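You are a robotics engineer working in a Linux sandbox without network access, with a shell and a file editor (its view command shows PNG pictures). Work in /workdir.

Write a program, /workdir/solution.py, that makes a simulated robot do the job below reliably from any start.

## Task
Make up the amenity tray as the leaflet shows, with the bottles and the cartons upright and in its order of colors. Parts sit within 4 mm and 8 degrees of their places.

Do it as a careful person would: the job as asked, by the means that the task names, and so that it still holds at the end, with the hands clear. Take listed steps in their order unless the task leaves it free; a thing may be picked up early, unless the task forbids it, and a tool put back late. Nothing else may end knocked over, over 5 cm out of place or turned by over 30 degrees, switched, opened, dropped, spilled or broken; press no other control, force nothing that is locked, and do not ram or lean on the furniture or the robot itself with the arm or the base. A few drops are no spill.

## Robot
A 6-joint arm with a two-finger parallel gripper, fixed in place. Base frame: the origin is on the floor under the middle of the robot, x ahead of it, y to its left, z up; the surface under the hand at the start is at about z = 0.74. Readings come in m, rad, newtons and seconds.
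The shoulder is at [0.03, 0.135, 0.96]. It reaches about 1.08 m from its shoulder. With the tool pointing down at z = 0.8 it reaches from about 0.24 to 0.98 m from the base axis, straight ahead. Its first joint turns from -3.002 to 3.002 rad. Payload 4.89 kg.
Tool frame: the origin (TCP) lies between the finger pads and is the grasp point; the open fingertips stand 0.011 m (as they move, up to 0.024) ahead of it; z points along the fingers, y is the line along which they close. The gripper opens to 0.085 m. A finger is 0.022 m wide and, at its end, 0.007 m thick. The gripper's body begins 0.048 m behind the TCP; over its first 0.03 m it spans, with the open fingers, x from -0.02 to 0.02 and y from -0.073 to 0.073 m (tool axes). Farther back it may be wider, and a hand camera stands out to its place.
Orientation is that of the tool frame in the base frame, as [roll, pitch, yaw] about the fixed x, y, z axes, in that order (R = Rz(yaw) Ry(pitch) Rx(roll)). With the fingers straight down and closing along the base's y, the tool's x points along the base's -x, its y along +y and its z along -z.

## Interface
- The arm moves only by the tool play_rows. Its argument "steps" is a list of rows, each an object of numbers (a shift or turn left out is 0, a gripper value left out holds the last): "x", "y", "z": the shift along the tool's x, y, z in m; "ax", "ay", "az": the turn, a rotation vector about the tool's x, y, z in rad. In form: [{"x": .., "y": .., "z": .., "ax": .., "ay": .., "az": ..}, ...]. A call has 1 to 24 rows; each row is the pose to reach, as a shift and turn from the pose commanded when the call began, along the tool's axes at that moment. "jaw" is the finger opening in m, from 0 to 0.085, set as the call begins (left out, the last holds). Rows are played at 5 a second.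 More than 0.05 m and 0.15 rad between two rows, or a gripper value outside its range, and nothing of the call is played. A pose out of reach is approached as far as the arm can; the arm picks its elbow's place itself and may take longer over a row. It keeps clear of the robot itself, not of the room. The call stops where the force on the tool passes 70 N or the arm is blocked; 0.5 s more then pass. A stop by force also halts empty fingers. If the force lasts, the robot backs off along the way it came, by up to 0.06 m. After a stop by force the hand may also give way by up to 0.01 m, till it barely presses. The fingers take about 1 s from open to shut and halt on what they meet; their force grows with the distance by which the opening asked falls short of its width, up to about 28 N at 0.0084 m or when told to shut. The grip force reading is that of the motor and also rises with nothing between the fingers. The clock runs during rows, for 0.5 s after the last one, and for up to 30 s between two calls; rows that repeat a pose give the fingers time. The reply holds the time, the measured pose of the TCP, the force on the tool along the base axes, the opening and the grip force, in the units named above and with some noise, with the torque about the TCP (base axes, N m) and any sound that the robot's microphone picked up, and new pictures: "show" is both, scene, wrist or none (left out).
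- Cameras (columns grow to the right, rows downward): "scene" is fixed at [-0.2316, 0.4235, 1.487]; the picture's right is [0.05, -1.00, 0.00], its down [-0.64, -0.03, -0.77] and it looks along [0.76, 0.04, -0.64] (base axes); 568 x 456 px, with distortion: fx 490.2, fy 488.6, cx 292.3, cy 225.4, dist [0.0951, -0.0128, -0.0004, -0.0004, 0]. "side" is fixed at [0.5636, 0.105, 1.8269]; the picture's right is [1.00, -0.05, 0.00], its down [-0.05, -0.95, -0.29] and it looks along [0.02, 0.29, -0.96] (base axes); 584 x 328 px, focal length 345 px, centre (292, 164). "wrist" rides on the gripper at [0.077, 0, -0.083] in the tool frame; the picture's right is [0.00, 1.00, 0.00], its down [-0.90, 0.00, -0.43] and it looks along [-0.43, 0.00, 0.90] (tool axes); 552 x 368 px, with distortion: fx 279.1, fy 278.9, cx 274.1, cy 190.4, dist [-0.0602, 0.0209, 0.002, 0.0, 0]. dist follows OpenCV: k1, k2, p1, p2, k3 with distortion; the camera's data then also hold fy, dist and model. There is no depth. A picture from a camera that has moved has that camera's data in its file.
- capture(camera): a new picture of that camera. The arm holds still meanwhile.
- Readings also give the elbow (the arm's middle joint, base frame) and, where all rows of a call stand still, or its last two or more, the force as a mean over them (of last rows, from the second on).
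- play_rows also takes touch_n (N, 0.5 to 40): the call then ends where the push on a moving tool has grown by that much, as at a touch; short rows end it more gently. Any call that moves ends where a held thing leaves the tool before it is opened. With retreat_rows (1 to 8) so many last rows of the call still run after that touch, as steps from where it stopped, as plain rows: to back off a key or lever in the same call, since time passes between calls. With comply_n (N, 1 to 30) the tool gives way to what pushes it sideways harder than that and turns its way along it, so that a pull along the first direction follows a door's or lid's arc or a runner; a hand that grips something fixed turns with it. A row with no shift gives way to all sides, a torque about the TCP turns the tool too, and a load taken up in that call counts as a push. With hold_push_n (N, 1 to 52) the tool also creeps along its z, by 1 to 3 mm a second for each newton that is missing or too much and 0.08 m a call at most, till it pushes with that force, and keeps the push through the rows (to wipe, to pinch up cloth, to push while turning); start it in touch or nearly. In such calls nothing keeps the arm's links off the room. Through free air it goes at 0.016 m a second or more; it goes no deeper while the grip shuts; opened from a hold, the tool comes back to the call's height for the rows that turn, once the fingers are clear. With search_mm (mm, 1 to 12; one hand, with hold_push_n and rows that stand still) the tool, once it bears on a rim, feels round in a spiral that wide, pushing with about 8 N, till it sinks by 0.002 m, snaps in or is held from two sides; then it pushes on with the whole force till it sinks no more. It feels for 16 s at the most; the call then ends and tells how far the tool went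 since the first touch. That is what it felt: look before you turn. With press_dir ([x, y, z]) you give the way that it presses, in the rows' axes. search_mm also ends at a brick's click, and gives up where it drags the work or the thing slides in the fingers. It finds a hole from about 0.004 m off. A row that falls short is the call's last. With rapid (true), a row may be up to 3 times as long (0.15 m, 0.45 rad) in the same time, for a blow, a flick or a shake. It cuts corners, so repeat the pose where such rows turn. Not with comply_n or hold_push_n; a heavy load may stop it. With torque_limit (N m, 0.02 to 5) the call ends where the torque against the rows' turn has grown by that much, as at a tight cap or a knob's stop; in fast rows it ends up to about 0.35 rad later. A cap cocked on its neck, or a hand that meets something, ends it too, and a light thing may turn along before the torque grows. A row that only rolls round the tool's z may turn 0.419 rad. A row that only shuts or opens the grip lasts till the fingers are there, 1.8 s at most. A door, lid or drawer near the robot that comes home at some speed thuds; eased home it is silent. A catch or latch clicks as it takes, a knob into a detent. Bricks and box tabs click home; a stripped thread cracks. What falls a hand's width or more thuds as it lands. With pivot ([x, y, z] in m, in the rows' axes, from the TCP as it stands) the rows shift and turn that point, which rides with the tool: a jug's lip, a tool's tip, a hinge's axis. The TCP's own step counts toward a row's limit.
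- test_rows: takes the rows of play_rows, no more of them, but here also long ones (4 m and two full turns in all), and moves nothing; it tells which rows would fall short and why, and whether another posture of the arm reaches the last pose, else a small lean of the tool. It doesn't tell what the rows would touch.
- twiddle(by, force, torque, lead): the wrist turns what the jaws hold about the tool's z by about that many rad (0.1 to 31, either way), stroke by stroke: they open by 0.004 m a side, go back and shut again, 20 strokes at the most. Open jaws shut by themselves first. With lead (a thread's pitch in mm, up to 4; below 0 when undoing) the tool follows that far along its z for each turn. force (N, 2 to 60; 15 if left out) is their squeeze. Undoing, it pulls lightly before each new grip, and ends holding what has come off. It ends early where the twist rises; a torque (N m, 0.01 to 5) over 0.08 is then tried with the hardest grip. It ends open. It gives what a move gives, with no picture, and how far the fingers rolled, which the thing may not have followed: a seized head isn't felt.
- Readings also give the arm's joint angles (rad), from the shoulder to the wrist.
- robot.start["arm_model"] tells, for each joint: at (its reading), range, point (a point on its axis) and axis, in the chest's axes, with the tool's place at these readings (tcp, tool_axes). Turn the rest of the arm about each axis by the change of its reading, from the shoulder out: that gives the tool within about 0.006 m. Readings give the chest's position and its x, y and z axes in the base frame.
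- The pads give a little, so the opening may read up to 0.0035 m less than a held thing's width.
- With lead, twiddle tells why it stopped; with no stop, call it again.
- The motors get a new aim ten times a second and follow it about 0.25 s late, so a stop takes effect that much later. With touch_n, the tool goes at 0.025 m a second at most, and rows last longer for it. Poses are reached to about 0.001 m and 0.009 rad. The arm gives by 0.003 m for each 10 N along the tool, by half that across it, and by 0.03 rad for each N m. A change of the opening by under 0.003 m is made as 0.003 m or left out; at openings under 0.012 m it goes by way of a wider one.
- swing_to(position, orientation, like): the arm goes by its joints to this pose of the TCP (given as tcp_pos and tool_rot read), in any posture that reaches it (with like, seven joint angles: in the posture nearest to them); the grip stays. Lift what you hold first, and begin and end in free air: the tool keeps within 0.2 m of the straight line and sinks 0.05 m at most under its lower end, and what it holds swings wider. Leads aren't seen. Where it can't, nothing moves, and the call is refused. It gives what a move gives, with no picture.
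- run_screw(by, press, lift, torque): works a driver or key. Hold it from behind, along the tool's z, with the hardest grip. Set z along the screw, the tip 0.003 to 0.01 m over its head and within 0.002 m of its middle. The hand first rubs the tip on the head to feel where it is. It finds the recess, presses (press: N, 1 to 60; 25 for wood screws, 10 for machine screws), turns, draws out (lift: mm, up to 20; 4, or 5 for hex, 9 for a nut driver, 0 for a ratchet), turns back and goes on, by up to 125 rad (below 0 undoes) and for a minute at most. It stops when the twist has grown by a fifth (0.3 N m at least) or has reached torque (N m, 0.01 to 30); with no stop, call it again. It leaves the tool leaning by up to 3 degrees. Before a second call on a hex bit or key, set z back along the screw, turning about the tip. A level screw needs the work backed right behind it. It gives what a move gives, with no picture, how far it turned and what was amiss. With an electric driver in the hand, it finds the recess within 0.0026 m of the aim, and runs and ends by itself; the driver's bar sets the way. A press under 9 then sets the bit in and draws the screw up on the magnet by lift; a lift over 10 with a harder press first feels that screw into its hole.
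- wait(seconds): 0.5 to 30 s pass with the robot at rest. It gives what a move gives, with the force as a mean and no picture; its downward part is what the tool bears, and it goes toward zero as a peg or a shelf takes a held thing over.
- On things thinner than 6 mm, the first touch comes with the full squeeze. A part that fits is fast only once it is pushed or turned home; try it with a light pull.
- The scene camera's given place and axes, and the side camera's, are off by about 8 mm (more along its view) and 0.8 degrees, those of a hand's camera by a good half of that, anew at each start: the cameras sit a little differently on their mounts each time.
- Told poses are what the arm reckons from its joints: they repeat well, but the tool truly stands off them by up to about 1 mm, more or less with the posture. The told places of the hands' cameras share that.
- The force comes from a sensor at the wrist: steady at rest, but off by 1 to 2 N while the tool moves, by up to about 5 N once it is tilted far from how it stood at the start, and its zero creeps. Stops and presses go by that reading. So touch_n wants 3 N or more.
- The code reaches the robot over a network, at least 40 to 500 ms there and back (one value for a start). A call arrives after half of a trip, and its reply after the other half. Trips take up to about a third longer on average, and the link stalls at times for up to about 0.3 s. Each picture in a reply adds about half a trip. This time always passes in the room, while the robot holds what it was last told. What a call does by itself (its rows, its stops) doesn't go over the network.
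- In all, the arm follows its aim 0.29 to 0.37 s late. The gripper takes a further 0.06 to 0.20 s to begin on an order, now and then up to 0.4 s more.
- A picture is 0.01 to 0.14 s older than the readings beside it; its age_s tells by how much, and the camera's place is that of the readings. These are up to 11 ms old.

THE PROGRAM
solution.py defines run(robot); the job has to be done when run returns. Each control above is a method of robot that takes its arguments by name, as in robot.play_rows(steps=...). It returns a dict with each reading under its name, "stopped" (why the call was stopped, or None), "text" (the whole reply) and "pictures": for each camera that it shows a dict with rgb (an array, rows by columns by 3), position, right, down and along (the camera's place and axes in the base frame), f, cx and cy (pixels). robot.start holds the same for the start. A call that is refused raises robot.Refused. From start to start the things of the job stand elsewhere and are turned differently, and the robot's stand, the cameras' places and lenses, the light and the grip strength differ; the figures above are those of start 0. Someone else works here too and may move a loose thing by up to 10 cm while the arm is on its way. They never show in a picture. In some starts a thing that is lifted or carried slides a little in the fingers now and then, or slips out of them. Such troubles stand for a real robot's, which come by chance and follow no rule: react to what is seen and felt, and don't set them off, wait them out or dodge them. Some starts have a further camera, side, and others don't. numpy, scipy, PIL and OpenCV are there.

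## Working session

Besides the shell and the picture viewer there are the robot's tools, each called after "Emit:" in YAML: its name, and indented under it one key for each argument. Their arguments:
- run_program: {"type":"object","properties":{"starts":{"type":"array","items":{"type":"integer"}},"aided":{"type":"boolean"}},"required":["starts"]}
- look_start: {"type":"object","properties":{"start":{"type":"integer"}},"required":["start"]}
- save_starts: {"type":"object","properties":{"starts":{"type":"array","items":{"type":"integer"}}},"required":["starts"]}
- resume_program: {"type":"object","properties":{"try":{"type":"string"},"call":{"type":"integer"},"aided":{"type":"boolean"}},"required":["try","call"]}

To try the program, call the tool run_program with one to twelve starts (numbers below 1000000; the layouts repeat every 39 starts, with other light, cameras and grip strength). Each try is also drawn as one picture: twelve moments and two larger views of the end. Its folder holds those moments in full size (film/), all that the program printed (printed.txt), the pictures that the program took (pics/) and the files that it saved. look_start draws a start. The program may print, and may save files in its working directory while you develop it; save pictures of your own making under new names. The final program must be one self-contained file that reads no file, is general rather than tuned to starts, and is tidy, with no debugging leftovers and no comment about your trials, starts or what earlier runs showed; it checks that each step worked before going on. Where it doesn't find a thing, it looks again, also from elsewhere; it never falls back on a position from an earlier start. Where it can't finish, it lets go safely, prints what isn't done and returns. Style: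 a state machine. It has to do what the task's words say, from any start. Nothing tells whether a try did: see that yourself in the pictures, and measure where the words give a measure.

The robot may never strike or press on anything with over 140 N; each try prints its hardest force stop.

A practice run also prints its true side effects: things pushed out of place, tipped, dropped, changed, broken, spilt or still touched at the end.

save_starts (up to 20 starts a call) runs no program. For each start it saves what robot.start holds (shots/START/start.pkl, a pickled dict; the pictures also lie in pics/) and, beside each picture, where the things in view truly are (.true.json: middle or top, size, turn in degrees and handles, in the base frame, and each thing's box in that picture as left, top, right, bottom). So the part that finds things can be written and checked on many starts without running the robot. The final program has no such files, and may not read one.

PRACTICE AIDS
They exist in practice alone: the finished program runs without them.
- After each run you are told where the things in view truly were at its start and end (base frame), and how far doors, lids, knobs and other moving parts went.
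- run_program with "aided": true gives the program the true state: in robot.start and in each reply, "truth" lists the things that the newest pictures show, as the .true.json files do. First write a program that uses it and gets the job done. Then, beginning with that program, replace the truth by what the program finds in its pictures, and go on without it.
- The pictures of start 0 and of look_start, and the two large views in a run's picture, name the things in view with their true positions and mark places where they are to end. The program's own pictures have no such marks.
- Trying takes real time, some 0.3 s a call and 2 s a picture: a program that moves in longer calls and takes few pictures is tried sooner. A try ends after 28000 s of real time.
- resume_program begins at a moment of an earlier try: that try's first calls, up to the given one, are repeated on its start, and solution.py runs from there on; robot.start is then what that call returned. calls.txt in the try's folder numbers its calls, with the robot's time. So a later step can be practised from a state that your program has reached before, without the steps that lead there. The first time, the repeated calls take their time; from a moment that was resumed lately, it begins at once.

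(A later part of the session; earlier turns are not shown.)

```bash
cd /workdir && cat src/h_world.py src/g_arm.py
```

```text
# --------------------------------------------------------------------------------------
# What is known of the desk
# --------------------------------------------------------------------------------------

ROOMY = 0.025
SURE, LIKELY = 0.6, 0.42  # shares of matching edges


def gap_to(solids, points, radii=0.0):
    """The least distance, up to ROOMY, between each set of balls and the solids."""
    flat = points.reshape(-1, 3)
    radii = np.broadcast_to(radii, points.shape[:-1]).ravel()
    gaps, lowest = np.full(len(flat), ROOMY), flat[:, 2] - radii - ROOMY
    for solid in solids:
        near = np.flatnonzero(lowest < solid.T[2, 3] + np.abs(solid.T[2, :3]) @ solid.half)
        near = near[norm(flat[near] - solid.T[:3, 3]) < solid.radius + radii[near] + ROOMY]
        gaps[near] = np.minimum(gaps[near], solid.distance(flat[near]) - radii[near])
    return gaps.reshape(points.shape[:-1]).min(-1)


def aligned(shape, T, like):
    """Of the poses that look the same as T, the one that is turned most like `like`."""
    x, y, _ = like[:3, 0] @ T[:3, :3]
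    return T @ turn(EZ * (np.arctan2(y, x) if shape.is_round else np.pi * (x < 0)))


def misfit(shape, T, goal):
    """The distance and the angle between two poses of a shape."""
    step = difference(aligned(shape, T, goal), goal)
    return norm(step[:3]), norm(step[3:])


class Thing:
    """The tray or a part. T is None while it is held or not found; `last` is where it was."""

    def __init__(self, name, shape, color):
        self.name, self.shape, self.color = name, shape, color
        self.T = self.last = None
        self.searches = 0

    def lose(self):
        if self.T is not None:
            self.T, self.last, self.searches = None, self.T, 0


class Seat:
    """A part's place in the tray, or on the part in the seat `under`. It sinks in by `depth`."""

    def __init__(self, shape, color, place, top, depth, under=None):
        self.shape, self.color, self.depth, self.under = shape, color, depth * MM, under
        self.offset = pose(np.array([*place, top - depth]) * MM + EZ * shape.half[2])
        self.attempts = 0

    def takes(self, part):
        return part.shape is self.shape and part.color == self.color


def leaflet_steps(bottles, cartons):
    """The seats in the order in which the leaflet fills them."""
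    stand = Seat(STAND, "bamboo", STAND_POCKET, LINER, 14)
    glasses = [Seat(GLASS, "frosted", at, LINER, 14) for at in GLASS_POCKETS]
    saucer = Seat(SAUCER, "white", SAUCER_POCKET, LINER, 7)
    return [stand, *[Seat(BOTTLE, color, (x, 0), 16, 26, stand) for x, color in zip(HOLES, bottles)],
            *glasses, *[Seat(COVER, "white", (0, 0), 40, 11.5, glass) for glass in glasses],
            saucer, Seat(SOAP, "lilac", (0, 0), 9, 8, saucer),
            *[Seat(CARTON, color, at, LINER, 14) for at, color in zip(CARTON_POCKETS, cartons)]]


class World:
    """The furniture, the tray and the parts, kept up to date from the pictures."""

    def __init__(self):
        self.room = None
        self.leaflet, self.seats = [], []
        self.tray = Thing("tray", TRAY, "cream")
        self.parts = [Thing("soap", SOAP, "lilac"),
                      *[Thing(color + " carton", CARTON, color) for color in CARTON_COLORS],
                      *[Thing("glass cover", COVER, "white") for _ in GLASS_POCKETS],
                      Thing("saucer", SAUCER, "white"),
                      *[Thing(color + " bottle", BOTTLE, color) for color in BOTTLE_COLORS],
                      Thing("bottle stand", STAND, "bamboo"),
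                      *[Thing("glass", GLASS, "frosted") for _ in GLASS_POCKETS]]

    def known(self):
        return [part for part in self.parts if part.T is not None]

    def tops(self):
        return [DESK.at(self.room), BOARD.at(self.room), *TRAY.at(self.tray.T)]

    def obstacles(self, *without):
        parts = [solid for part in self.known() if part not in without for solid in part.shape.at(part.T)]
        return parts + self.leaflet + [wall.at(self.room) for wall in WALLS]

    def blockers(self, thing):
        return self.obstacles(thing) + ([] if thing is self.tray else TRAY.at(self.tray.T))

    def holder(self, seat):
        return self.occupant(seat.under) if seat.under else self.tray

    def goal(self, seat):
        holder = self.holder(seat)
        return None if holder is None else aligned(holder.shape, holder.T, self.tray.T) @ seat.offset

    def occupant(self, seat):
        goal = self.goal(seat)
        for part in filter(seat.takes, self.known() if goal is not None else ()):
            distance, angle = misfit(part.shape, part.T, goal)
            if distance < 0.003 and angle < 6 * DEG:
                return part
        return None

    def seated(self):
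        return [part for part in map(self.occupant, self.seats) if part]

    def loose(self):
        seated = self.seated()
        return [part for part in self.known() if part not in seated]

    def ground(self, points, parts=()):
        """The points moved up or down onto the desk, the board, the tray or one of these parts."""
        above = points * (1, 1, 0) + EZ * (BOARD_HEIGHT + 0.2)
        solids = self.tops() + [solid for part in parts for solid in part.shape.at(part.T)]
        drop = np.min([solid.entry(above, above - EZ) for solid in solids], 0)
        return above - EZ * np.minimum(drop, 0.21)[..., None]

    def rested(self, shape, T):
        """T set level and down on the ground, where it is very nearly so."""
        axis = np.abs(T[2, :3]).argmax()
        lean = swing(T[:3, axis] * np.sign(T[2, axis]), EZ)
        if norm(lean) * shape.half.max() < 0.0015:
            T = nudged(T, np.r_[NOWHERE, lean])
        height = (apply(T, shape.hull) - self.ground(apply(T, shape.hull * 0.9)))[:, 2].min()
        return shifted(T, -EZ * height) if abs(height) < 0.002 else T

    def in_sight(self, thing, view, hiding=()):
        """The share of a thing's near side that a view shows from close enough."""
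        if norm(thing.T[:3, 3] - view.eye) > 0.47:
            return 0.0
        facing = outline(thing.shape.edges, apply(inverse(thing.T), view.eye))[2].sum()
        return len(Trace(thing.shape, thing.T, view, self.blockers(thing) + list(hiding), 1).points) / facing

    def move(self, thing, T):
        """Moves a thing with all that sits in it."""
        riders = [self.occupant(seat) for seat in self.seats if self.holder(seat) is thing]
        for rider in filter(None, riders):
            self.move(rider, T @ inverse(thing.T) @ rider.T)
        thing.T = T

    def refit(self, thing, view, hiding=()):
        """Corrects where a thing stands from one view. Tells whether it is still about there."""
        T, share = fit(thing.shape, thing.T, [view], self.blockers(thing) + list(hiding),
                       prior=stiffness((0.7, 0.7, 0.02), (0.02, 0.02, 0.7)))
        in_sight = self.in_sight(thing, view, hiding)
        if share > LIKELY and in_sight > 0.1:
            self.move(thing, T)
        return share > 0.3 or in_sight < 0.3

    def review(self, parts, views):
        """Forgets those of the parts that the views should show where they were, and don't."""
        for part in parts:
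            if sum(self.in_sight(part, view) for view in views) > 0.5:
                prior = stiffness(2, 3) if len(views) > 1 else stiffness((3, 3, 0.2), (0.3, 0.3, 5))
                T, share = fit(part.shape, part.T, views, self.blockers(part), prior=prior)
                distance, angle = misfit(part.shape, T, part.T)
                if share < 0.33 or distance > 0.003 or angle > 5 * DEG:
                    part.lose()

    def judge(self, part, guess, views):
        """The pose that a guess leads to, and its match; 0 if the part can't be there."""
        blockers = self.blockers(part)
        T, share = right_way_up(part.shape, fit(part.shape, guess, views, blockers)[0], views, blockers)
        others = [other for other in self.known() if (other.shape, part.shape) not in NESTING]
        core = apply(T, part.shape.hull * 0.7)
        crowded = any(other.shape.distance(apply(inverse(other.T), core)).min() < 0 for other in others)
        witnesses = sum(view.sees(apply(T, part.shape.hull), blockers).mean() > 0.25 for view in views)
        if crowded or witnesses < 2 or gap_to(self.leaflet, core) < 0:
            return T, 0.0
        return T, share * min(1.0, color_match(part, T, views, blockers) / 0.3)

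    def locate(self, part, views, enough, askew=False):
        """Looks for a part in these views; takes the best pose if its match is good enough."""
        found = [(None, 0.0)]
        if part.last is not None:
            found += [self.judge(part, T, views) for T in (part.last, polished(part, part.last, views))]
        desk = grid(self.room, np.arange(-0.69, 0.69, 0.006), np.arange(-0.39, 0.44, 0.006))
        ground = self.ground(desk, [other for other in self.seated() if other.color != part.color])
        for spot in spots(part, views, ground, self.blockers(part), 4):
            if max(share for _, share in found) > SURE:
                break
            near = [view for view in views if view.sees(spot[None])[0]]
            found += [self.judge(part, T, near) for T in guesses_at(part, spot, near, askew)]
        T, share = max(found, key=lambda pair: pair[1])
        if share > enough:
            part.T = self.rested(part.shape, T)


# --------------------------------------------------------------------------------------
# The arm and its hand
# --------------------------------------------------------------------------------------

WIDE = 0.085
DOWN = turn(EY * np.pi)


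def fingertip(gap):
    """How far the fingertips stand ahead of the TCP at this opening."""
    return np.sqrt(0.0575 ** 2 - (gap / 2 - 0.0057) ** 2) - 0.033


def finger_solids(gap):
    """What the fingers hide from the hand camera."""
    g, t, solids = gap / 2 / MM, fingertip(gap) / MM, []
    for s in (-1, 1):
        solids += [box((-12, 12), (s * (g - 0.8), s * (g + 9)), (t - 39, t + 1)),
                   box((-10, 10), (s * g, s * (g + 14)), (t - 45, t - 12)),
                   box((-21, 21), (s * g, s * (g + 33)), (t - 75, t - 38))]
    return solids


@functools.lru_cache(64)
def hand_balls(gap):
    """Rows of x, y, z, radius that fill out the hand, its camera and the wrist's last link."""
    g, t, balls = gap / 2 / MM, fingertip(gap) / MM, []
    for s in (-1, 1):
        balls += [(x, s * (g + y), t - z, 0) for x in (-11, -4, 4, 11) for y in (0, 7.5) for z in (0, 8, 18, 30)]
        balls += [(x, s * (g + y), t - z, 5) for x in (-4, 4) for y, z in ((6, 14), (7.5, 24), (10, 34))]
        for x in (-13, 0, 13):
            balls += [(x, s * (g + y), t - z, 8) for y, z in ((9, 45), (17, 47), (26, 51))]
            balls += [(x, s * y, z, 11) for y, z in between((g + 26, t - 58), (58, -82), 3)]
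        balls += [(0, s * y, -76, 26) for y in (12, 38)]
        balls += [(x, s * 11, z, 22) for x, z in ((50, -110), (70, -100), (92, -90), (85, -112))]
    balls += [(0, 0, z, 50) for z in (-105, -135, -165, -200)] + [(0, 0, -245, 70)]
    return np.array(balls, float) * MM


def tool_pose(place, heading, lean=NOWHERE):
    """The tool pointing down with its camera facing `heading`, then turned by `lean`."""
    return pose(place) @ turn(lean) @ turn(np.asarray(heading)[..., None] * EZ) @ DOWN


def heading_of(tool):
    return np.arctan2(-tool[0, 1], tool[1, 1])


def backed(tool, distance):
    return tool @ pose(-EZ * distance)


class Kinematics:
    """The arm in its elbow-up posture, with the lengths taken from the robot's own model."""

    def __init__(self, start):
        model = start["arm_model"]
        points, axes = np.array(model["point"]), np.array(model["axis"])
        chest = np.array(start["chest position"])
        self.base = chest + [*points[0, :2], points[1, 2]]
        self.upper = norm(np.cross(points[3] - points[1], axes[1]))
        self.lower = norm(np.cross(points[4] - points[3], axes[1]))
        self.offset = (points[6] - points[0]) @ axes[1]
        self.wrist = abs((points[6] - points[4]) @ axes[5])
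        self.hand = (model["tcp"] - points[5]) @ axes[6]
        self.roll_limit = model["range"][6][1] - 0.12

    def solve(self, tools):
        """For each tool pose: the reach to spare, its unwound heading, and balls along the arm."""
        z = tools[..., :3, 2]
        wrist = tools[..., :3, 3] - self.hand * z - self.base
        distance = np.maximum(norm(wrist[..., :2]), self.offset)
        pan = np.arctan2(wrist[..., 1], wrist[..., 0]) - np.arcsin(self.offset / distance)
        side = np.stack([-np.sin(pan), np.cos(pan), 0 * pan], -1)
        link = unit(np.cross(z, side))
        roll = np.arctan2(dot(link, tools[..., :3, 1]), -dot(link, tools[..., :3, 0]))
        knuckle = wrist - self.wrist * link
        end = knuckle - self.offset * side
        span = norm(end)
        spare = np.minimum(self.upper + self.lower - 0.012 - span, norm(end[..., :2]) - 0.2)
        spare = np.where((np.abs(roll) < self.roll_limit) & (np.abs(dot(z, side)) < 0.88), spare, -1.0)
        along = (span ** 2 + self.upper ** 2 - self.lower ** 2) / (2 * span)
        rise = np.sqrt(np.maximum(self.upper ** 2 - along ** 2, 0))
        elbow = unit(end) * along[..., None] + np.cross(unit(end), side) * rise[..., None]
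        balls = [knuckle, knuckle - 0.03 * link, (knuckle + end) / 2]
        balls += [end + (elbow - end) * share for share in (0, 0.2, 0.4, 0.6)]
        return spare, pan - roll, np.stack(balls, -2) + self.base

    def way(self, start, goal, step=0.008, angle=0.05):
        """Closely spaced poses from start to goal, with the wrist kept off its stop."""
        ends = np.array([start, goal])
        leans = swing(-EZ, ends[:, :3, 2])
        headings = turn_of(turn(-leans) @ ends @ inverse(DOWN))[:, 2]
        unwound = self.solve(ends)[1]
        a, b = np.column_stack([ends[:, :3, 3], unwound + wrap(headings - unwound), leans])
        marks = np.linspace(a, b, int(max(norm((b - a)[:3]) / step, norm((b - a)[3:]) / angle)) + 2)
        return tool_pose(marks[:, :3], marks[:, 3], marks[:, 4:])


def paced(way, speed):
    """A pose for each row along a way, at up to `speed` m/s, easing in and out."""
    steps = difference(way[1:], way[:-1])
    cost = np.r_[0, np.cumsum(np.maximum(norm(steps[:, :3]), norm(steps[:, 3:]) / 3) + 1e-9)]
    pace = np.convolve(np.ones(int(cost[-1] * 5 / speed) + 1), np.ones(3 if speed > 0.03 else 1))
    at = np.interp(np.cumsum(pace) / pace.sum() * cost[-1], cost, np.arange(len(way)))
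    index = np.minimum(at.astype(int), len(steps) - 1)
    return nudged(way[index], steps[index] * (at - index)[:, None])


class Arm:
    """Plays absolute poses on the robot and keeps its latest readings."""

    def __init__(self, robot):
        self.robot, self.kinematics = robot, Kinematics(robot.start)
        self.mount, self.balance, self.camera_readings = np.eye(4), 1.0, []
        self.note(robot.start)
        self.jaw = min(self.gap, WIDE)

    def note(self, reply):
        self.tool = pose(reply["tcp_pos"], Rotation.from_euler("xyz", reply["tool_rot"]).as_matrix())
        self.gap, self.stopped = reply["finger_gap"], reply["stopped"]
        self.force = np.array(reply["wrist_force"])

    def play(self, poses, **options):
        """One row for each pose. Tells whether all of them were played."""
        for first in range(0, len(poses), 24):
            origin = self.tool if first == 0 else poses[first - 1]
            steps = difference(inverse(origin) @ np.array(poses[first:first + 24]), np.eye(4))
            rows = [dict(zip(("x", "y", "z", "ax", "ay", "az"), map(float, step))) for step in steps]
            self.note(self.robot.play_rows(steps=rows, **options))
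            if self.stopped:
                return False
        return True

    def move(self, *stations, speed=0.1, **options):
        """Goes straight from station to station; `speed` may be given for each leg."""
        legs = zip((self.tool, *stations), stations, np.broadcast_to(speed, len(stations)))
        return self.play(np.vstack([paced(self.kinematics.way(a, b), v) for a, b, v in legs]), **options)

    def set_jaw(self, opening):
        self.jaw = float(np.clip(opening, 0, WIDE))
        self.play([self.tool] * 2, jaw=self.jaw)

    def wait(self, seconds=0.5):
        self.note(self.robot.wait(seconds=seconds))

    def picture(self):
        """A view from the hand camera, with the arm at rest."""
        self.wait()
        picture = self.robot.capture(camera="wrist")["pictures"]["wrist"]
        view = View(picture, self.mount, [solid.at(self.tool) for solid in finger_solids(self.gap)], self.balance)
        self.camera_readings.append(difference(inverse(self.tool) @ view.told, np.eye(4)))
        return view

    def fixed_views(self):
        names = [name for name in self.robot.start["pictures"] if name != "wrist"]
        return [View(self.robot.capture(camera=name)["pictures"][name]) for name in names]

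    @property
    def camera(self):
        """The hand camera's pose in the tool frame."""
        return nudged(np.eye(4), np.mean(self.camera_readings, 0)) @ self.mount
```

```bash
cd /workdir && cat src/a_geometry.py src/b_edges.py src/c_kit.py src/d0_color.py
```

```text
import contextlib
import functools
import itertools

import cv2
import numpy as np
from scipy import ndimage
from scipy.optimize import linear_sum_assignment
from scipy.spatial.transform import Rotation

MM = 0.001
DEG = np.pi / 180
EX, EY, EZ = np.eye(3)


# --------------------------------------------------------------------------------------
# Poses (4 x 4 matrices, single or stacked) and solids
# --------------------------------------------------------------------------------------

def norm(v):
    return np.sqrt(np.einsum("...i,...i->...", v, v))


def dot(a, b):
    return np.einsum("...i,...i->...", a, b)


def unit(v):
    v = np.asarray(v, float)
    return v / np.maximum(norm(v), 1e-12)[..., None]


def wrap(angle):
    return (angle + np.pi) % (2 * np.pi) - np.pi


def pose(place=(0, 0, 0), axes=np.eye(3)):
    place, axes = np.asarray(place, float), np.asarray(axes, float)
    out = np.zeros(np.broadcast_shapes(place.shape[:-1], axes.shape[:-2]) + (4, 4))
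    out[..., :3, :3], out[..., :3, 3], out[..., 3, 3] = axes, place, 1
    return out


def turn(vector):
    vector = np.array(vector, float)
    axes = Rotation.from_rotvec(vector.reshape(-1, 3)).as_matrix()
    return pose(axes=axes.reshape(vector.shape[:-1] + (3, 3)))


def turn_of(T):
    vector = Rotation.from_matrix(np.array(T[..., :3, :3]).reshape(-1, 3, 3)).as_rotvec()
    return vector.reshape(T.shape[:-2] + (3,))


def inverse(T):
    axes = np.swapaxes(T[..., :3, :3], -1, -2)
    return pose(-(axes @ T[..., :3, 3:])[..., 0], axes)


def rotate(T, vectors):
    return vectors @ np.swapaxes(T[..., :3, :3], -1, -2)


def apply(T, points):
    return rotate(T, points) + (T[:3, 3] if T.ndim == 2 else T[..., None, :3, 3])


def shifted(T, shift):
    return pose(shift) @ T


def nudged(T, step):
    """T shifted by step[:3] and turned about its own origin by step[3:], in outer axes."""
    step = np.asarray(step, float)
    return pose(T[..., :3, 3] + step[..., :3], turn(step[..., 3:])[..., :3, :3] @ T[..., :3, :3])


def difference(A, B):
    """The step that nudges B onto A."""
    return np.concatenate([A[..., :3, 3] - B[..., :3, 3], turn_of(A @ inverse(B))], -1)


def swing(a, b):
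    """The smallest rotation vector that takes direction a to direction b."""
    cross = np.cross(a, b)
    return unit(cross) * np.arctan2(norm(cross), dot(a, b))[..., None]


class Solid:
    """A box, or a cylinder along its own z, given by its pose and half sizes."""

    def __init__(self, T, half, is_round=False):
        self.T, self.half, self.is_round = T, np.asarray(half, float), is_round
        self.radius = norm(self.half[1:] if is_round else self.half)

    def at(self, T):
        return Solid(T @ self.T, self.half, self.is_round)

    def local(self, points):
        return (points - self.T[:3, 3]) @ self.T[:3, :3]

    def distance(self, points):
        """Signed distance of the points from the surface."""
        p = np.abs(self.local(points))
        if self.is_round:
            out = np.stack([norm(p[..., :2]), p[..., 2]], -1) - self.half[1:]
        else:
            out = p - self.half
        return norm(np.maximum(out, 0)) + np.minimum(out.max(-1), 0)

    def entry(self, eye, points, grow=0.0):
        """The share of the way from eye to each point at which it enters the solid, or inf."""
        half = self.half + grow
        o = self.local(eye)
        d = self.local(points) - o
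        d = np.where(np.abs(d) < 1e-9, 1e-9, d)
        near, far = (-np.sign(d) * half - o) / d, (np.sign(d) * half - o) / d
        if self.is_round:
            a, b = dot(d[..., :2], d[..., :2]), dot(d[..., :2], o[..., :2])
            square = b * b - a * (dot(o[..., :2], o[..., :2]) - half[0] ** 2)
            root = np.sqrt(np.maximum(square, 0))
            near = np.maximum(near[..., 2], (-b - root) / a)
            far = np.minimum(far[..., 2], (-b + root) / a)
        else:
            near, far = near.max(-1), far.min(-1)
        return np.where((near < far) & (far > 0), near, np.inf)

    def surface(self, spacing):
        """Points all over the surface, its edges included."""
        ticks = [np.linspace(-1, 1, int(np.ceil(2 * h / spacing)) + 1) for h in self.half]
        p = np.stack(np.meshgrid(*ticks), -1).reshape(-1, 3)
        p = p[np.abs(p).max(1) == 1]
        if self.is_round:
            p[:, :2] = unit(p[:, :2]) * np.abs(p[:, :2]).max(1, keepdims=True)
        return apply(self.T, p * self.half)


def box(x, y, z):
    """The box that spans these (low, high) ranges, in mm."""
    span = np.array([x, y, z], float) * MM
    return Solid(pose(span.mean(1)), np.abs(span[:, 1] - span[:, 0]) / 2)


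def cylinder(radius, low, high):
    return Solid(pose(EZ * (low + high) / 2 * MM), np.array([radius, radius, (high - low) / 2]) * MM, True)


def hidden(eye, points, solids, grow=0.0):
    out = np.zeros(len(points), bool)
    for solid in solids:
        out |= solid.entry(eye, points, grow) < 1
    return out


# --------------------------------------------------------------------------------------
# Edge models: the lines that a thing shows in a picture
# --------------------------------------------------------------------------------------

NOWHERE = np.zeros(3)
WARM, BLUISH = unit([1, 1, 0]), unit([0, 0.4, 1])


def edge_rows(points, along, face_a, face_b, rounding=0.0, sharp=True, rise=NOWHERE):
    """Edge samples. `rise` is the color that grows across a printed edge, if that is known."""
    columns = [points * MM, along, face_a, face_b, rise, [rounding * MM, sharp]]
    return np.hstack([np.broadcast_to(c, (len(points), np.shape(c)[-1])) for c in columns])


def between(a, b, count):
    share = np.linspace(0.08, 0.92, count)[:, None]
    return np.array(a) * (1 - share) + np.array(b) * share


def spokes(count):
    angle = (np.arange(count) + 0.5) * 2 * np.pi / count
    return np.stack([np.cos(angle), np.sin(angle), 0 * angle], -1)


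def box_edges(size, counts, rounding=0.0, sharp=True):
    half, axes, rows = np.array(size) / 2 - rounding, np.eye(3), []
    for i, a, b in itertools.product(range(3), (-1, 1), (-1, 1)):
        face_a, face_b = a * axes[i - 1], b * axes[i - 2]
        ends = [(face_a + face_b + end * axes[i]) * half for end in (-1, 1)]
        rows.append(edge_rows(between(*ends, counts[i]), axes[i], face_a, face_b, rounding, sharp))
    return np.vstack(rows)


def rim_edges(radius, z, facing, count, rounding=0.0, sharp=True):
    """Where the wall of a round thing meets its top (facing 1) or its bottom (facing -1)."""
    out = spokes(count)
    points = out * (radius - rounding) + EZ * (z - facing * rounding)
    return edge_rows(points, np.cross(EZ, out), out, facing * EZ, rounding, sharp)


def flank_edges(low, high, count):
    """Both flanks of a round wall between two (radius, z) pairs."""
    return np.vstack([edge_rows(EZ[None] * z, side * EZ, NOWHERE, NOWHERE, radius, False)
                      for radius, z in between(low, high, count) for side in (-1, 1)])


def band_edges(radius, z, count):
    out = spokes(count)
    return edge_rows(out * radius + EZ * z, np.cross(EZ, out), out, out)


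def circle(centre, radius, count):
    """Points on a level circle and the outward direction at each."""
    return spokes(count) * radius + centre, spokes(count)


def rectangle(centre, size, counts):
    """Points on a level rectangle and the outward direction at each."""
    half, points, outward = np.array([*size, 0]) / 2, [], []
    for out, count in zip((EY, EX, -EY, -EX), 2 * list(counts)):
        along = np.cross(EZ, out)
        points.extend(between((out - along) * half, (out + along) * half, count) + centre)
        outward.extend([out] * count)
    return np.array(points), np.array(outward)


def printed_edges(line, rise, facing=1):
    """A closed line on a top or bottom face; the color `rise` grows outwards."""
    points, out = line
    return edge_rows(points, np.cross(facing * EZ, out), facing * EZ, facing * EZ, rise=rise)


def pocket_edges(line, width, depth):
    """The mouth of a pocket with a chamfer of this width and depth."""
    points, out = line
    along, chamfer = np.cross(EZ, out), unit(EZ * width - out * depth)
    return np.vstack([edge_rows(points - EZ * depth, along, chamfer, chamfer, rise=WARM),
                      edge_rows(points + out * width, along, EZ, chamfer, sharp=False, rise=WARM),
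                      edge_rows(points + out * width, along, -out, -out, rise=WARM)])


def outline(edges, eye):
    """Where each edge sample lies as seen from `eye`, the way across it, and whether it shows."""
    core, along, face_a, face_b = (edges[:, i:i + 3] for i in (0, 3, 6, 9))
    rounding, sharp = edges[:, 15], edges[:, 16] > 0
    sight = eye[..., None, :] - core
    square = sight - dot(sight, along)[..., None] * along
    toward, lean = unit(square), np.minimum(rounding / np.maximum(norm(square), 1e-9), 1)
    middle = unit(face_a + face_b)
    flank, signed = norm(middle) < 0.5, norm(edges[:, 12:15]) > 0
    across = np.cross(along, toward)
    across *= np.where((dot(across, middle) < 0) & ~signed, -1, 1)[..., None]
    a, b = dot(toward, face_a) - lean, dot(toward, face_b) - lean
    contour = np.where(flank, lean < 0.7, a * b < 0)
    inner = sharp & (np.minimum(a, b) * norm(square) > 0.2 * norm(sight))
    bulge = across * np.sqrt(1 - lean ** 2)[..., None] + toward * lean[..., None]
    points = core + rounding[:, None] * np.where(contour[..., None], bulge, middle)
    return points, across, contour | inner, contour


# --------------------------------------------------------------------------------------
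# The kit. Sizes are in mm. A part's origin is its middle; the tray's is the middle of its
# underside, with x along it to the right and y towards the leaflet.
# --------------------------------------------------------------------------------------

class Shape:
    """A kind of thing. One can look into it through `mouth`; `label` has not the thing's color."""

    def __init__(self, size, solids, edges, mouth=(), label=None):
        self.half = np.array(size) * MM / 2
        self.solids, self.edges, self.mouth = solids, np.vstack(edges), mouth
        self.is_round = solids[0].is_round
        self.hull = np.vstack([solid.surface(0.011) for solid in solids])
        slope = np.stack([self.distance(self.hull + axis * MM) - self.distance(self.hull - axis * MM)
                          for axis in np.eye(3)], -1) / (2 * MM)
        plain = (norm(slope) > 0.95) & (label is None or label.distance(self.hull) > 0)
        self.skin, self.normals = self.hull[plain], unit(slope[plain])

    def distance(self, points):
        return np.min([solid.distance(points) for solid in self.solids], 0)

    def at(self, T):
        return [solid.at(T) for solid in self.solids]

    def depth(self, T):
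        """How far the lowest point lies under the middle."""
        return -rotate(T, self.hull)[..., 2].min(-1)


def block(size, edges, label=None):
    return Shape(size, [box(*[(-s / 2, s / 2) for s in size])], edges, label=label)


HOLES = (-63, -21, 21, 63)
STAND_POCKET, SAUCER_POCKET = (-68, 50), (-100, -44)
GLASS_POCKETS = ((57, 48), (124, 48))
CARTON_POCKETS = ((0, -46), (58, -46), (116, -46))
LINER = 20
BOTTLE_COLORS = ("amber", "green", "pink", "white")
CARTON_COLORS = ("black", "blue", "orange")

STAND = block((172, 46, 32), [box_edges((172, 46, 32), (16, 6, 4), 1.0),
                              *[pocket_edges(circle((x, 0, 16), 16.8, 16), 1.0, 1.8) for x in HOLES]])
SAUCER = block((84, 56, 18), [box_edges((84, 56, 18), (12, 9, 3), 1.6),
                              printed_edges(rectangle((0, 0, 9), (68.8, 43), (9, 6)), WARM)])
SOAP = block((62, 36, 22), [box_edges((62, 36, 22), (12, 8, 4), 4.0, sharp=False),
                            printed_edges(circle((0, 0, 11), 5.5, 10), EY),
                            printed_edges(rectangle((0, 0, 11), (25, 30), (0, 6)), -EY)],
             label=box((-14, 14), (-19, 19), (-12, 12)))
CARTON = block((44, 20, 66), [box_edges((44, 20, 66), (9, 5, 11), 0.4)])
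BOTTLE = Shape((32, 32, 89), [cylinder(16, -44.5, 24), cylinder(11, 24, 44.5)],
               [rim_edges(10.8, 44.5, 1, 20, 1.0), flank_edges((10.8, 31), (10.8, 43), 4),
                rim_edges(16, 29.2, 1, 20, 8.3, sharp=False), flank_edges((16, -41), (16, 21), 11),
                band_edges(16, 13.5, 20), band_edges(16, -10.6, 20),
                rim_edges(16, -44.5, -1, 24, 2.5, sharp=False)],
               label=cylinder(17, -12, 13.5))
GLASS = Shape((55, 55, 80), [cylinder(27.5, 0, 40), cylinder(26, -40, 0)],
              [printed_edges(circle((0, 0, 40), 27.5, 30), -BLUISH),
               printed_edges(circle((0, 0, 40), 24.7, 30), BLUISH),
               flank_edges((24.8, -40), (27.5, 40), 12), rim_edges(24.8, -40, -1, 28, 0.8)],
              mouth=[cylinder(24, 39, 40)])
COVER = Shape((60, 60, 13), [cylinder(30, -6.5, 6.5)],
              [rim_edges(29.3, 6.6, 1, 28, 0.4), rim_edges(30, -6.5, -1, 28),
               printed_edges(circle((0, 0, 6.6), 22, 18), BLUISH),
               printed_edges(circle((0, 0, 6.6), 19.9, 18), -BLUISH)])
NESTING = {(STAND, BOTTLE), (BOTTLE, STAND), (GLASS, COVER), (COVER, GLASS), (SAUCER, SOAP), (SOAP, SAUCER)}


def tray_shape():
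    pockets = [rectangle((*STAND_POCKET, LINER), (173.6, 47.6), (20, 7)),
               rectangle((*SAUCER_POCKET, LINER), (86, 58), (10, 7)),
               *[circle((*at, LINER), 26.25, 26) for at in GLASS_POCKETS],
               *[rectangle((*at, LINER), (45.6, 21.6), (7, 4)) for at in CARTON_POCKETS]]
    outer, out = rectangle((0, 0, 24), (330, 190), (30, 18))
    inner, along = outer - 6 * out, np.cross(EZ, out)
    edges = [edge_rows(outer - (out + EZ) * 1.3, along, EZ, out, 1.3, False),
             edge_rows(inner + (out - EZ) * 1.3, along, EZ, -out, 1.3, False),
             edge_rows(inner - EZ * 4, along, -out, -out, rise=-WARM),
             *[pocket_edges(pocket, 1.4, 2.0) for pocket in pockets]]
    solids = [box((-165, 165), (-95, 95), (0, LINER))]
    for s in (-1, 1):
        solids += [box((159 * s, 165 * s), (-95, 95), (0, 24)), box((-165, 165), (89 * s, 95 * s), (0, 24))]
    return Shape((330, 190, 24), solids, edges)


TRAY = tray_shape()
BOARD_HEIGHT = 0.75
BOARD = box((-400, 400), (-135, 185), (-60, 0))
DESK = box((-700, 700), (-400, 450), (-400, -10))
WALLS = [box((-900, 900), (450, 900), (-400, 1500)), box((700, 1200), (-900, 900), (-400, 1500)),
         box((-1200, -720), (-300, 900), (-400, 1500))]
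PARTS_LAYER = box((-700, 700), (-400, 450), (-50, 105))
LEAFLET_FRAME = pose(np.array([28, 230, -4]) * MM) @ turn(EX * 60 * DEG)
LEAFLET_ZONE = box((-380, 280), (-10, 305), (-150, 25)).at(LEAFLET_FRAME)
PLAN_SCALE, PLAN_HEIGHT = 0.36, 0.0346
PLAN = block((118.8, 68.4, 1), [printed_edges(rectangle(NOWHERE, (118.8, 68.4), (20, 12)), BLUISH),
                                *[printed_edges(circle(np.array([*at, 0]) * PLAN_SCALE, 10.3, 12), -BLUISH)
                                  for at in GLASS_POCKETS]])
LEAFLET = [box((-315, 115), (-52, 256), (-12, 4)), box((-315, 115), (0, 230), (-130, 0))]


# --------------------------------------------------------------------------------------
# Colors, as they look once the picture is balanced on the tray's cream liner
# --------------------------------------------------------------------------------------

# Typical RGB; spreads of lightness, warmth and greenness; warmth per lightness; greenness per warmth.
COLORS = {
    "cream": ((170, 160, 130), (0.16, 0.04, 0.010), -0.32, 0.12),
    "walnut": ((61, 48, 41), (0.33, 0.12, 0.043), -0.12, 0.05),
    "board": ((76, 93, 100), (0.17, 0.04, 0.011), -0.13, -0.01),
    "desk": ((128, 105, 74), (0.15, 0.05, 0.011), -0.30, 0.06),
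    "bamboo": ((94, 73, 41), (0.43, 0.15, 0.018), -0.22, 0.21),
    "white": ((155, 154, 147), (0.28, 0.09, 0.011), -0.12, 0.11),
    "frosted": ((106, 117, 115), (0.18, 0.09, 0.012), 0.08, -0.03),
    "amber": ((111, 80, 26), (0.30, 0.23, 0.026), -0.21, 0.35),
    "green": ((50, 88, 61), (0.25, 0.12, 0.050), -0.17, -0.15),
    "pink": ((122, 78, 86), (0.30, 0.08, 0.024), -0.10, -0.13),
    "lilac": ((125, 109, 142), (0.37, 0.06, 0.018), -0.06, -0.05),
    "blue": ((45, 69, 103), (0.26, 0.16, 0.019), -0.18, -0.01),
    "orange": ((113, 63, 29), (0.38, 0.15, 0.021), -0.26, 0.20),
    "black": ((36, 35, 34), (0.38, 0.12, 0.021), -0.17, 0.11),
}


def tones(rgb):
    red, green, blue = np.moveaxis(np.log(np.float32(rgb) + 8), -1, 0)
    return (red + green + blue) / 3, red - blue, green - (red + blue) / 2


def color_chances(rgb):
    """For each color, the chance that each of these pixels has it."""
    seen, density = tones(rgb), {}
    for name, (typical, (a, b, c), warming, greening) in COLORS.items():
        light, warm, green = (s - t for s, t in zip(seen, tones(typical)))
        square = (light / a) ** 2 + ((warm - warming * light) / b) ** 2 + ((green - greening * warm) / c) ** 2
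        density[name] = (1 + square / 6) ** -4.5 / (a * b * c)
    total = sum(density.values()) + 0.1
    return {name: value / total for name, value in density.items()}
```

```bash
cd /workdir && cat src/d_view.py src/e_tray.py src/f_find.py
```

```text
# --------------------------------------------------------------------------------------
# Pictures, and fitting edge models to them
# --------------------------------------------------------------------------------------

def sample(image, pixels, method=cv2.INTER_LINEAR):
    """Interpolated values of an image of up to four channels."""
    flat = np.zeros((-(-pixels[..., 0].size // 256) * 256 or 256, 2), np.float32)
    flat[:pixels[..., 0].size] = pixels.reshape(-1, 2)
    values = cv2.remap(image, flat.reshape(-1, 256, 2), None, method)
    values = values.reshape((-1,) + image.shape[2:])[:pixels[..., 0].size]
    return values.reshape(pixels.shape[:-1] + image.shape[2:])


class View:
    """One picture with its camera. `mount` corrects the told pose; `fingers` block the sight."""

    def __init__(self, picture, mount=np.eye(4), fingers=(), balance=1.0):
        axes = np.column_stack([picture["right"], picture["down"], picture["along"]])
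        self.told = pose(picture["position"], Rotation.from_matrix(axes).as_matrix())
        self.focal = np.array([picture["f"], picture.get("fy", picture["f"])])
        self.centre = np.array([picture["cx"], picture["cy"]])
        self.lens = picture.get("dist", np.zeros(5))
        self.image = np.ascontiguousarray(picture["rgb"], np.float32)
        self.grain = float(np.median(norm(np.diff(self.image, axis=1))))
        self.fingers, self.balance = fingers, balance
        self.remount(mount)

    def remount(self, mount):
        self.T = self.told @ mount
        self.eye = self.T[:3, 3]
        self.clear = np.zeros(self.image.shape[:2], np.float32)
        self.clear[3:-3, 3:-3] = 1
        self.clear *= 1 - self.shade(self.fingers)

    def project(self, points):
        """Pixels of the points; those far outside the field of view land outside the picture."""
        q = (points - self.eye) @ self.T[:3, :3]
        depth = np.maximum(q[..., 2], 0.002)
        x, y = np.clip(q[..., 0] / depth, -20, 20), np.clip(q[..., 1] / depth, -20, 20)
        r = np.minimum(x * x + y * y, 2.0)
        k1, k2, p1, p2, k3 = self.lens
        gain = 1 + r * (k1 + r * (k2 + r * k3)) + 2 * (p1 * y + p2 * x)
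        return np.stack([x * gain + p2 * r, y * gain + p1 * r], -1) * self.focal + self.centre

    def shade(self, solids):
        """The pixels that these solids cover."""
        mask = np.zeros(self.image.shape[:2], np.float32)
        for solid in solids:
            points = solid.surface(max(0.008, solid.radius / 6))
            points = points[(points - self.eye) @ self.T[:3, 2] > 0.015]
            if len(points) > 2:
                cv2.fillConvexPoly(mask, cv2.convexHull(np.int32(self.project(points).round())), 1)
        return mask

    def sees(self, points, solids=()):
        return (sample(self.clear, self.project(points)) > 0.99) & ~hidden(self.eye, points, solids)

    def colors(self):
        chances = color_chances(cv2.GaussianBlur(self.image, (0, 0), 0.8) * self.balance)
        return {name: np.uint8(chance * 255) for name, chance in chances.items()}

    def chance(self, color):
        return np.float32(self.colors[color]) / 255 * self.clear

    def edge_field(self):
        """How clear an edge is at each pixel, times the cosine and sine of twice its direction."""
        smooth = cv2.GaussianBlur(self.image, (0, 0), 0.6)
        dx, dy = (cv2.Sobel(smooth, -1, i, 1 - i) / 8 for i in (1, 0))
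        floor = (1.5 * self.grain + 0.012 * norm(smooth) + 0.5) ** 2
        field = np.dstack([dot(dx, dx) - dot(dy, dy), 2 * dot(dx, dy)])
        return field * (self.clear / (cv2.dilate(norm(field), np.ones((3, 3))) + floor))[..., None]


class Trace:
    """The visible edge samples of a shape in a view, with the picture's edges around each."""

    def __init__(self, shape, T, view, blockers, reach):
        points, across, shows, contour = outline(shape.edges, apply(inverse(T), view.eye))
        points, across = apply(T, points), rotate(T, across)
        lifted = points + unit(view.eye - points) * 0.003
        shows &= view.sees(lifted, blockers)
        shows &= (~hidden(view.eye, lifted, [s.at(T) for s in shape.solids], -0.0012)
                  | hidden(view.eye, lifted, [s.at(T) for s in shape.mouth]))
        self.index, self.view, self.points = np.flatnonzero(shows), view, points[shows]
        self.contour = contour[shows]
        self.pixels = view.project(self.points)
        along = unit(view.project(self.points + rotate(T, shape.edges[shows, 3:6]) * 1e-4) - self.pixels)
        normal = along[:, ::-1] * [1, -1]
        outward = view.project(self.points + across[shows] * 1e-4) - self.pixels
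        self.normal = normal * np.where(dot(normal, outward) < 0, -1, 1)[:, None]
        self.gain = np.stack([dot(view.project(self.points + axis * 1e-4) - self.pixels, self.normal)
                              for axis in np.eye(3)], -1) / 1e-4
        steps = np.arange(-np.ceil(reach) - 1.5, np.ceil(reach) + 1.6, 0.5)
        line = self.pixels[:, None] + steps[:, None] * self.normal[:, None]
        lanes = [sample(view.image, line + side * along[:, None], cv2.INTER_CUBIC) for side in (-1.5, 0, 1.5)]
        profile = sum(lanes) / 3
        crosswise, lengthwise = profile[:, 2:] - profile[:, :-2], (lanes[2] - lanes[0])[:, 3:-3] / 3
        rise = shape.edges[shows, None, 12:15]
        strength = np.where(norm(rise) > 0, dot(crosswise, rise), norm(crosswise))
        left, here, right = strength[:, :-4], strength[:, 2:-2], strength[:, 4:]
        peak = (here >= strength[:, 1:-3]) & (here > strength[:, 3:-1]) & (2 * here > left + right)
        peak &= (here > 2.2 * norm(lengthwise)) & (sample(view.clear, line[:, 3:-3]) > 0.99)
        fine = 0.5 * (right - left) / np.maximum(2 * here - left - right, 1e-6)
        self.offsets = steps[3:-3] + np.clip(fine, -0.5, 0.5)
        contrast = here / (1.2 * view.grain + 0.012 * norm(profile[:, 3:-3]) + 0.5)
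        self.merit = np.where(peak, contrast ** 3 / (1 + np.abs(contrast) ** 3), 0)
        self.bold = np.abs(contrast) ** 0.3

    def match(self, spread, moved=0.0):
        """For each sample the offset of its likeliest edge, and that edge's weight."""
        offsets = self.offsets - np.reshape(moved, (-1, 1))
        weights = self.merit * np.exp(-0.5 * (offsets / spread) ** 2)
        best = np.arange(len(offsets)), (weights * self.bold).argmax(1)
        return offsets[best], weights[best]

    def jacobian(self, origin):
        return np.hstack([self.gain, np.cross(self.points - origin, self.gain)])


def stiffness(shifts_mm, turns_deg, frame=np.eye(4)):
    """The information matrix of a pose that is known to these spreads along a frame's axes."""
    spread = np.r_[np.broadcast_to(shifts_mm, 3) * MM, np.broadcast_to(turns_deg, 3) * DEG]
    axes = np.kron(np.eye(2), frame[:3, :3])
    return axes @ np.diag(spread ** -2.0) @ axes.T


def settle(traces, rows, spread, prior, strayed):
    """The robust least-squares step that puts the traces on their edges, and the edges' weights."""
    J, step = np.vstack(rows), np.zeros(len(prior))
    for _ in range(5):
        matches = [trace.match(spread, row @ step) for trace, row in zip(traces, rows)]
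        offsets, weights = np.hstack(matches)
        weighted = J.T * weights / spread ** 2
        step += np.linalg.solve(weighted @ J + prior, weighted @ offsets - prior @ (strayed + step))
    return step, [weights for _, weights in matches]


def fit(shape, T, views, blockers=(), spreads=(3, 2, 1.3, 0.9), prior=stiffness(6, 8)):
    """Pulls a pose onto the pictures' edges. Gives the pose and the share of edges that match."""
    anchor, share = T, 0.0
    for spread in spreads:
        traces = [Trace(shape, T, view, blockers, 2.5 * spread + 1) for view in views]
        if sum(len(trace.points) for trace in traces) < 8:
            return anchor, 0.0
        rows = [trace.jacobian(T[:3, 3]) for trace in traces]
        step, weights = settle(traces, rows, spread, prior, difference(T, anchor))
        T, share = nudged(T, step), float(np.concatenate(weights).mean())
    return T, share


# --------------------------------------------------------------------------------------
# Finding the tray, calibrating the hand camera on it, and reading the leaflet
# --------------------------------------------------------------------------------------

def grid(T, xs, ys):
    x, y = np.meshgrid(xs, ys)
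    return apply(T, np.stack([x, y, 0 * x], -1))


def lattice(*ticks):
    return np.array(list(itertools.product(*ticks)), float)


def peaks(score, size, count):
    """Indices of the highest local maxima."""
    found = np.argwhere(score == ndimage.maximum_filter(score, size))
    return found[np.argsort(-score[tuple(found.T)], kind="stable")[:count]]


def tray_drawing(cell):
    """The empty tray on its board from above, in typical colors."""
    points = grid(np.eye(4), np.arange(-32, 33) * cell, np.arange(-24, 25) * cell)
    slab, dark = (-9, 9), (62, 48, 45)
    layers = [(BOARD.at(pose(EZ * MM)), (75, 95, 105)), (box((-165, 165), (-95, 95), slab), dark),
              (box((-159, 159), (-89, 89), slab), (165, 152, 118))]
    for places, pocket in (([STAND_POCKET], box((-87, 87), (-24, 24), slab)),
                           (GLASS_POCKETS, cylinder(26, *slab)),
                           (CARTON_POCKETS, box((-23, 23), (-11, 11), slab))):
        layers += [(pocket.at(pose(np.array([x, y, 0]) * MM)), dark) for x, y in places]
    drawing = np.full(points.shape, (140, 105, 65), np.float32)
    for solid, color in layers:
        drawing[solid.distance(points) < 0] = color
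    return drawing


def find_tray(view):
    """The tray's likeliest pose in one picture, and the share of its edges that match there."""
    def features(rgb):
        red, green, blue = cv2.split(np.log(np.float32(rgb) + 12))
        both = np.dstack([green, 1.5 * (red - blue)])
        return cv2.GaussianBlur(both, (0, 0), 1) - 0.8 * cv2.GaussianBlur(both, (0, 0), 5)

    cell, middle = 0.008, 160
    ticks = np.arange(-middle, middle + 1) * cell
    pixels = view.project(grid(pose(EZ * (BOARD_HEIGHT + LINER * MM)), ticks, ticks))
    inside = sample(view.clear, pixels) > 0.5
    if not inside.any():
        return np.eye(4), 0.0
    colors = sample(view.image, pixels)
    ground = features(np.where(inside[..., None], colors, np.median(colors[inside], 0)))
    drawing = features(tray_drawing(cell))
    frames = pose(EZ * BOARD_HEIGHT) @ turn(np.arange(0, 360, 4)[:, None] * DEG * EZ)
    score = np.array([cv2.matchTemplate(sample(ground, grid(frame, ticks, ticks)[..., :2] / cell + middle),
                                        drawing, cv2.TM_CCOEFF) for frame in frames])
    level = stiffness((15, 15, 10), (0.1, 0.1, 4))
    guesses = [frames[k] @ pose((ticks[i + drawing.shape[1] // 2], ticks[j + drawing.shape[0] // 2], 0))
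               for k, j, i in peaks(score, 5, 6)]
    return max((fit(TRAY, guess, [view], (), (4, 3, 2, 1.3, 0.9), level) for guess in guesses),
               key=lambda found: found[1])


def calibrate(views, tray, mount):
    """Fits the tray and the camera's mount to all views. Also gives the worst view's match."""
    prior = np.zeros((12, 12))
    prior[:6, :6], prior[6:, 6:] = stiffness((1e3, 1e3, 0.5), (0.03, 0.03, 1e3)), stiffness(3, 0.25)
    for spread in (9, 7, 5, 3.5, 2.5, 1.8, 1.3, 1.0, 0.8, 0.8):
        for view in views:
            view.remount(mount)
        traces = [Trace(TRAY, tray, view, (), 2.5 * spread + 1) for view in views]
        rows = [np.hstack([trace.jacobian(tray[:3, 3]),
                           -trace.jacobian(view.eye) @ np.kron(np.eye(2), view.T[:3, :3])])
                for trace, view in zip(traces, views)]
        strayed = np.r_[0, 0, tray[2, 3] - BOARD_HEIGHT, swing(EZ, tray[:3, 2]), difference(mount, np.eye(4))]
        step, weights = settle(traces, rows, spread, prior, strayed)
        tray, mount = nudged(tray, step[:6]), nudged(mount, step[6:])
    for view in views:
        view.remount(mount)
    return tray, mount, min(w.sum() / max(len(w), 1) for w in weights)


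def white_balance(views, tray):
    """The gains that give the bare middle of the liner its typical color."""
    strip = apply(tray, lattice(range(-150, 151, 6), range(-8, 20, 4), [LINER]) * MM)
    seen = np.vstack([sample(view.image, view.project(strip[view.sees(strip)])) for view in views])
    return np.float32(COLORS["cream"][0] / np.median(seen, 0))


def find_plan(view, room):
    """The pose of the leaflet's drawing of the tray from above, and how well it matches."""
    cell = 0.002
    sheet = grid(room @ LEAFLET_FRAME, np.arange(-0.35, 0.35, cell), np.arange(-0.04, 0.15, cell))
    tan = sum(view.chance(color) for color in ("cream", "bamboo", "desk", "walnut"))
    pale = sample(view.chance("white") + view.chance("frosted") - tan, view.project(sheet))
    points = grid(np.eye(4), np.arange(-40, 41) * cell, np.arange(-20, 21) * cell)
    drawing = np.float32(PLAN.distance(points) > 0)
    for at in (*GLASS_POCKETS, SAUCER_POCKET):
        drawing[norm(points[..., :2] / (PLAN_SCALE * MM) - at) < 29] = 1
    score = cv2.matchTemplate(pale, drawing, cv2.TM_CCOEFF)
    fits = []
    for j, i in peaks(score, 9, 3):
        ray = sheet[j + drawing.shape[0] // 2, i + drawing.shape[1] // 2] - view.eye
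        place = view.eye + ray * (room[2, 3] + PLAN_HEIGHT - view.eye[2]) / ray[2]
        guess = pose(place, (room @ LEAFLET_FRAME)[:3, :3])
        fits.append(fit(PLAN, guess, [view], (), (4, 3, 2, 1.3, 0.9), stiffness(10, (0.5, 0.5, 5))))
    return max(fits, key=lambda found: found[1])


def read_order(view, plan, places, colors):
    """Which of the colors the plan shows at each place, or None if that isn't clear."""
    patches = (np.array([(x, y, 0) for x, y in places])[:, None] + lattice((-4, 0, 4), (-4, 0, 4), [0]))
    pixels = view.project(apply(plan, patches * PLAN_SCALE * MM))
    chances = np.stack([sample(view.chance(color), pixels).mean(1) for color in colors], -1)
    rows, columns = linear_sum_assignment(-chances)
    return [colors[i] for i in columns] if np.sort(chances[rows, columns])[1] > 0.2 else None


# --------------------------------------------------------------------------------------
# Finding the parts
# --------------------------------------------------------------------------------------

def some(rows, count):
    return rows[np.random.default_rng(0).permutation(len(rows))[:count]]


def resting_turns(shape):
    """The ways a shape can stand or lie on a level top."""
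    yaws = turn(np.arange(0, 360, 15)[:, None] * DEG * EZ)
    standing = yaws[:1] if shape.is_round else yaws[:12]
    sides = [EX] if shape.is_round else [EX, EY]
    return np.vstack([standing, standing @ turn(EX * np.pi), *[yaws @ turn(s * np.pi / 2) for s in sides]])


def likeness(part, poses, shifts, views, blur):
    """How well the part's color and edges match the views, for each pose with each shift."""
    shape, middle = part.shape, poses[:, :3, 3].mean(0)
    edges, skin, normals = some(shape.edges, 100), some(shape.skin, 80), some(shape.normals, 80)
    sums, counts = np.zeros((2, 3, len(poses), len(shifts)))
    for view in views:
        pixel = norm(middle - view.eye) / view.focal[0]
        clues = np.dstack([view.edge_field, view.chance(part.color), view.clear])
        clues = cv2.GaussianBlur(clues, (0, 0), blur / pixel)
        clues[..., :2] *= np.hypot(1, 1.2 * blur / pixel)
        moves = np.float32(view.project(middle + shifts) - view.project(middle))
        for i, T in enumerate(poses):
            eye = apply(inverse(T), view.eye)
            points, across, shows, contour = outline(edges, eye)
            facing = dot(normals, unit(eye - skin)) > 0.25
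            groups = points[shows], skin[facing], (points + across * (0.003 + blur))[contour]
            pixels = [view.project(apply(T, group)) for group in groups]
            x, y = unit(view.project(apply(T, (points + edges[:, 3:6] * MM)[shows])) - pixels[0]).T
            rim, inside, outside = (sample(clues, np.float32(p)[:, None] + moves) for p in pixels)
            sums[:, i] += [(y * y - x * x) @ rim[..., 0] - 2 * x * y @ rim[..., 1],
                           inside[..., 2].sum(0), outside[..., 2].sum(0)]
            counts[:, i] += [values[..., 3].sum(0) for values in (rim, inside, outside)]
    rim, inside, outside = sums / (counts + 8)
    return rim + 0.5 * (inside - outside)


def likeliest(part, poses, shifts, views, blur, count=1):
    score = likeness(part, poses, shifts, views, blur)
    return [shifted(poses[i], shifts[score[i].argmax()]) for i in np.argsort(-score.max(1))[:count]]


def color_match(part, T, views, blockers):
    """How much of the visible skin of a part at this pose has its color."""
    skin, normals, chances = apply(T, part.shape.skin), rotate(T, part.shape.normals), [[0.0]]
    for view in views:
        seen = view.sees(skin + normals * 0.002, blockers) & (dot(normals, unit(view.eye - skin)) > 0.25)
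        chances.append(sample(view.chance(part.color), view.project(skin[seen])))
    return float(np.concatenate(chances).mean())


def spots(part, views, ground, blockers, count):
    """The points of a grid on the ground where most views show the part's color."""
    chances = np.array([sample(cv2.blur(view.chance(part.color), (5, 5)), view.project(ground)) for view in views])
    likely, score = chances.max(0) > 0.3, np.zeros(ground.shape[:2])
    seen = np.array([view.sees(ground[likely] + EZ * 0.005, blockers) for view in views])
    score[likely] = ((np.abs(chances[:, likely]) ** 0.5 * seen).sum(0) / (seen.sum(0) + 0.4)) ** 3
    score = ndimage.gaussian_filter(score, 2)
    return [ground[j, i] for j, i in peaks(score, 11, count) if score[j, i] > 0.01]


def polished(part, T, views):
    for size in (1, 0.6):
        turns = lattice(*[[0]] * 3, *[(-1, 0, 1)] * 3) * size * 9 * DEG
        T, = likeliest(part, nudged(T, turns), lattice(*[range(-2, 3)] * 3) * size * 0.003, views, size * 0.002)
    return T


def guesses_at(part, spot, views, askew):
    """Likely poses of a part near this spot on the ground; `askew` admits any posture."""
    turns = pose(axes=Rotation.random(500, 0).as_matrix()) if askew else resting_turns(part.shape)
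    poses = shifted(turns, spot + part.shape.depth(turns)[:, None] * EZ)
    reach = np.linspace(-1, 1, 17) * max(0.035, 0.8 * part.shape.half.max())
    shifts = lattice(reach, reach, (-0.018, -0.008, 0.002, 0.012) if askew else (-0.004, 0.004))
    return [polished(part, T, views) for T in likeliest(part, poses, shifts, views, 0.003, 3)]


def evidence(shape, T, views, blockers, spread=0.9):
    """By how many the edge samples that match outweigh those that don't."""
    return sum((Trace(shape, T, view, blockers, 4).match(spread)[1] - 0.3).sum() for view in views)


def brand_contrast(T, views, blockers):
    """How much a light line of print stands out where a carton at this pose has its brand."""
    contrasts = [0.0]
    for view, side in itertools.product(views, (-1, 1)):
        points = apply(T, lattice(range(-12, 13, 2), [10 * side], (17.2, 21.5, 26)) * MM)
        sight = view.eye - T[:3, 3]
        facing = side * T[:3, 1] @ unit(sight)
        if facing > 0.15 and view.sees(points + unit(sight) * 0.003, blockers).all():
            lines = tones(sample(view.image, view.project(points)))[0].reshape(-1, 3).mean(0)
            contrasts.append(lines @ (-0.5, 1, -0.5) * facing / norm(sight))
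    return sum(contrasts)


def right_way_up(shape, T, views, blockers):
    """The fit at T or the one with its ends swapped, whichever the views speak for."""
    fits = [fit(shape, T @ flip, views, blockers, (2, 1.3, 0.9)) for flip in (np.eye(4), turn(EX * np.pi))]
    if shape is CARTON:
        return max(fits, key=lambda found: brand_contrast(found[0], views, blockers) + 0.04 * found[0][2, 2])
    return max(fits, key=lambda found: evidence(shape, found[0], views, blockers) * (1 + 0.05 * found[0][2, 2]))


def fit_in_hand(part, expected, tool, view):
    """The pose of a held part, which may have slid or swung between the fingers, and its match."""
    swings = tool @ turn(np.arange(-40, 41, 5)[:, None] * DEG * EY) @ inverse(tool) @ expected
    slides = rotate(tool, lattice(np.arange(-12, 13, 1.5), [0], np.arange(-9, 19, 1.5)) * MM)
    fits = [fit(part.shape, T, [view], (), (4, 2.5, 1.8, 1.3), stiffness((0.7, 0.5, 0.7), (0.3, 1.5, 0.2), tool))
            for T in (expected, *likeliest(part, swings, slides, [view], 0.001, 3))]
    scores = [evidence(part.shape, T, [view], (), 1.3) for T, _ in fits]
    return fits[np.argmax(scores) if max(scores) > 1.1 * scores[0] + 2 else 0]
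```

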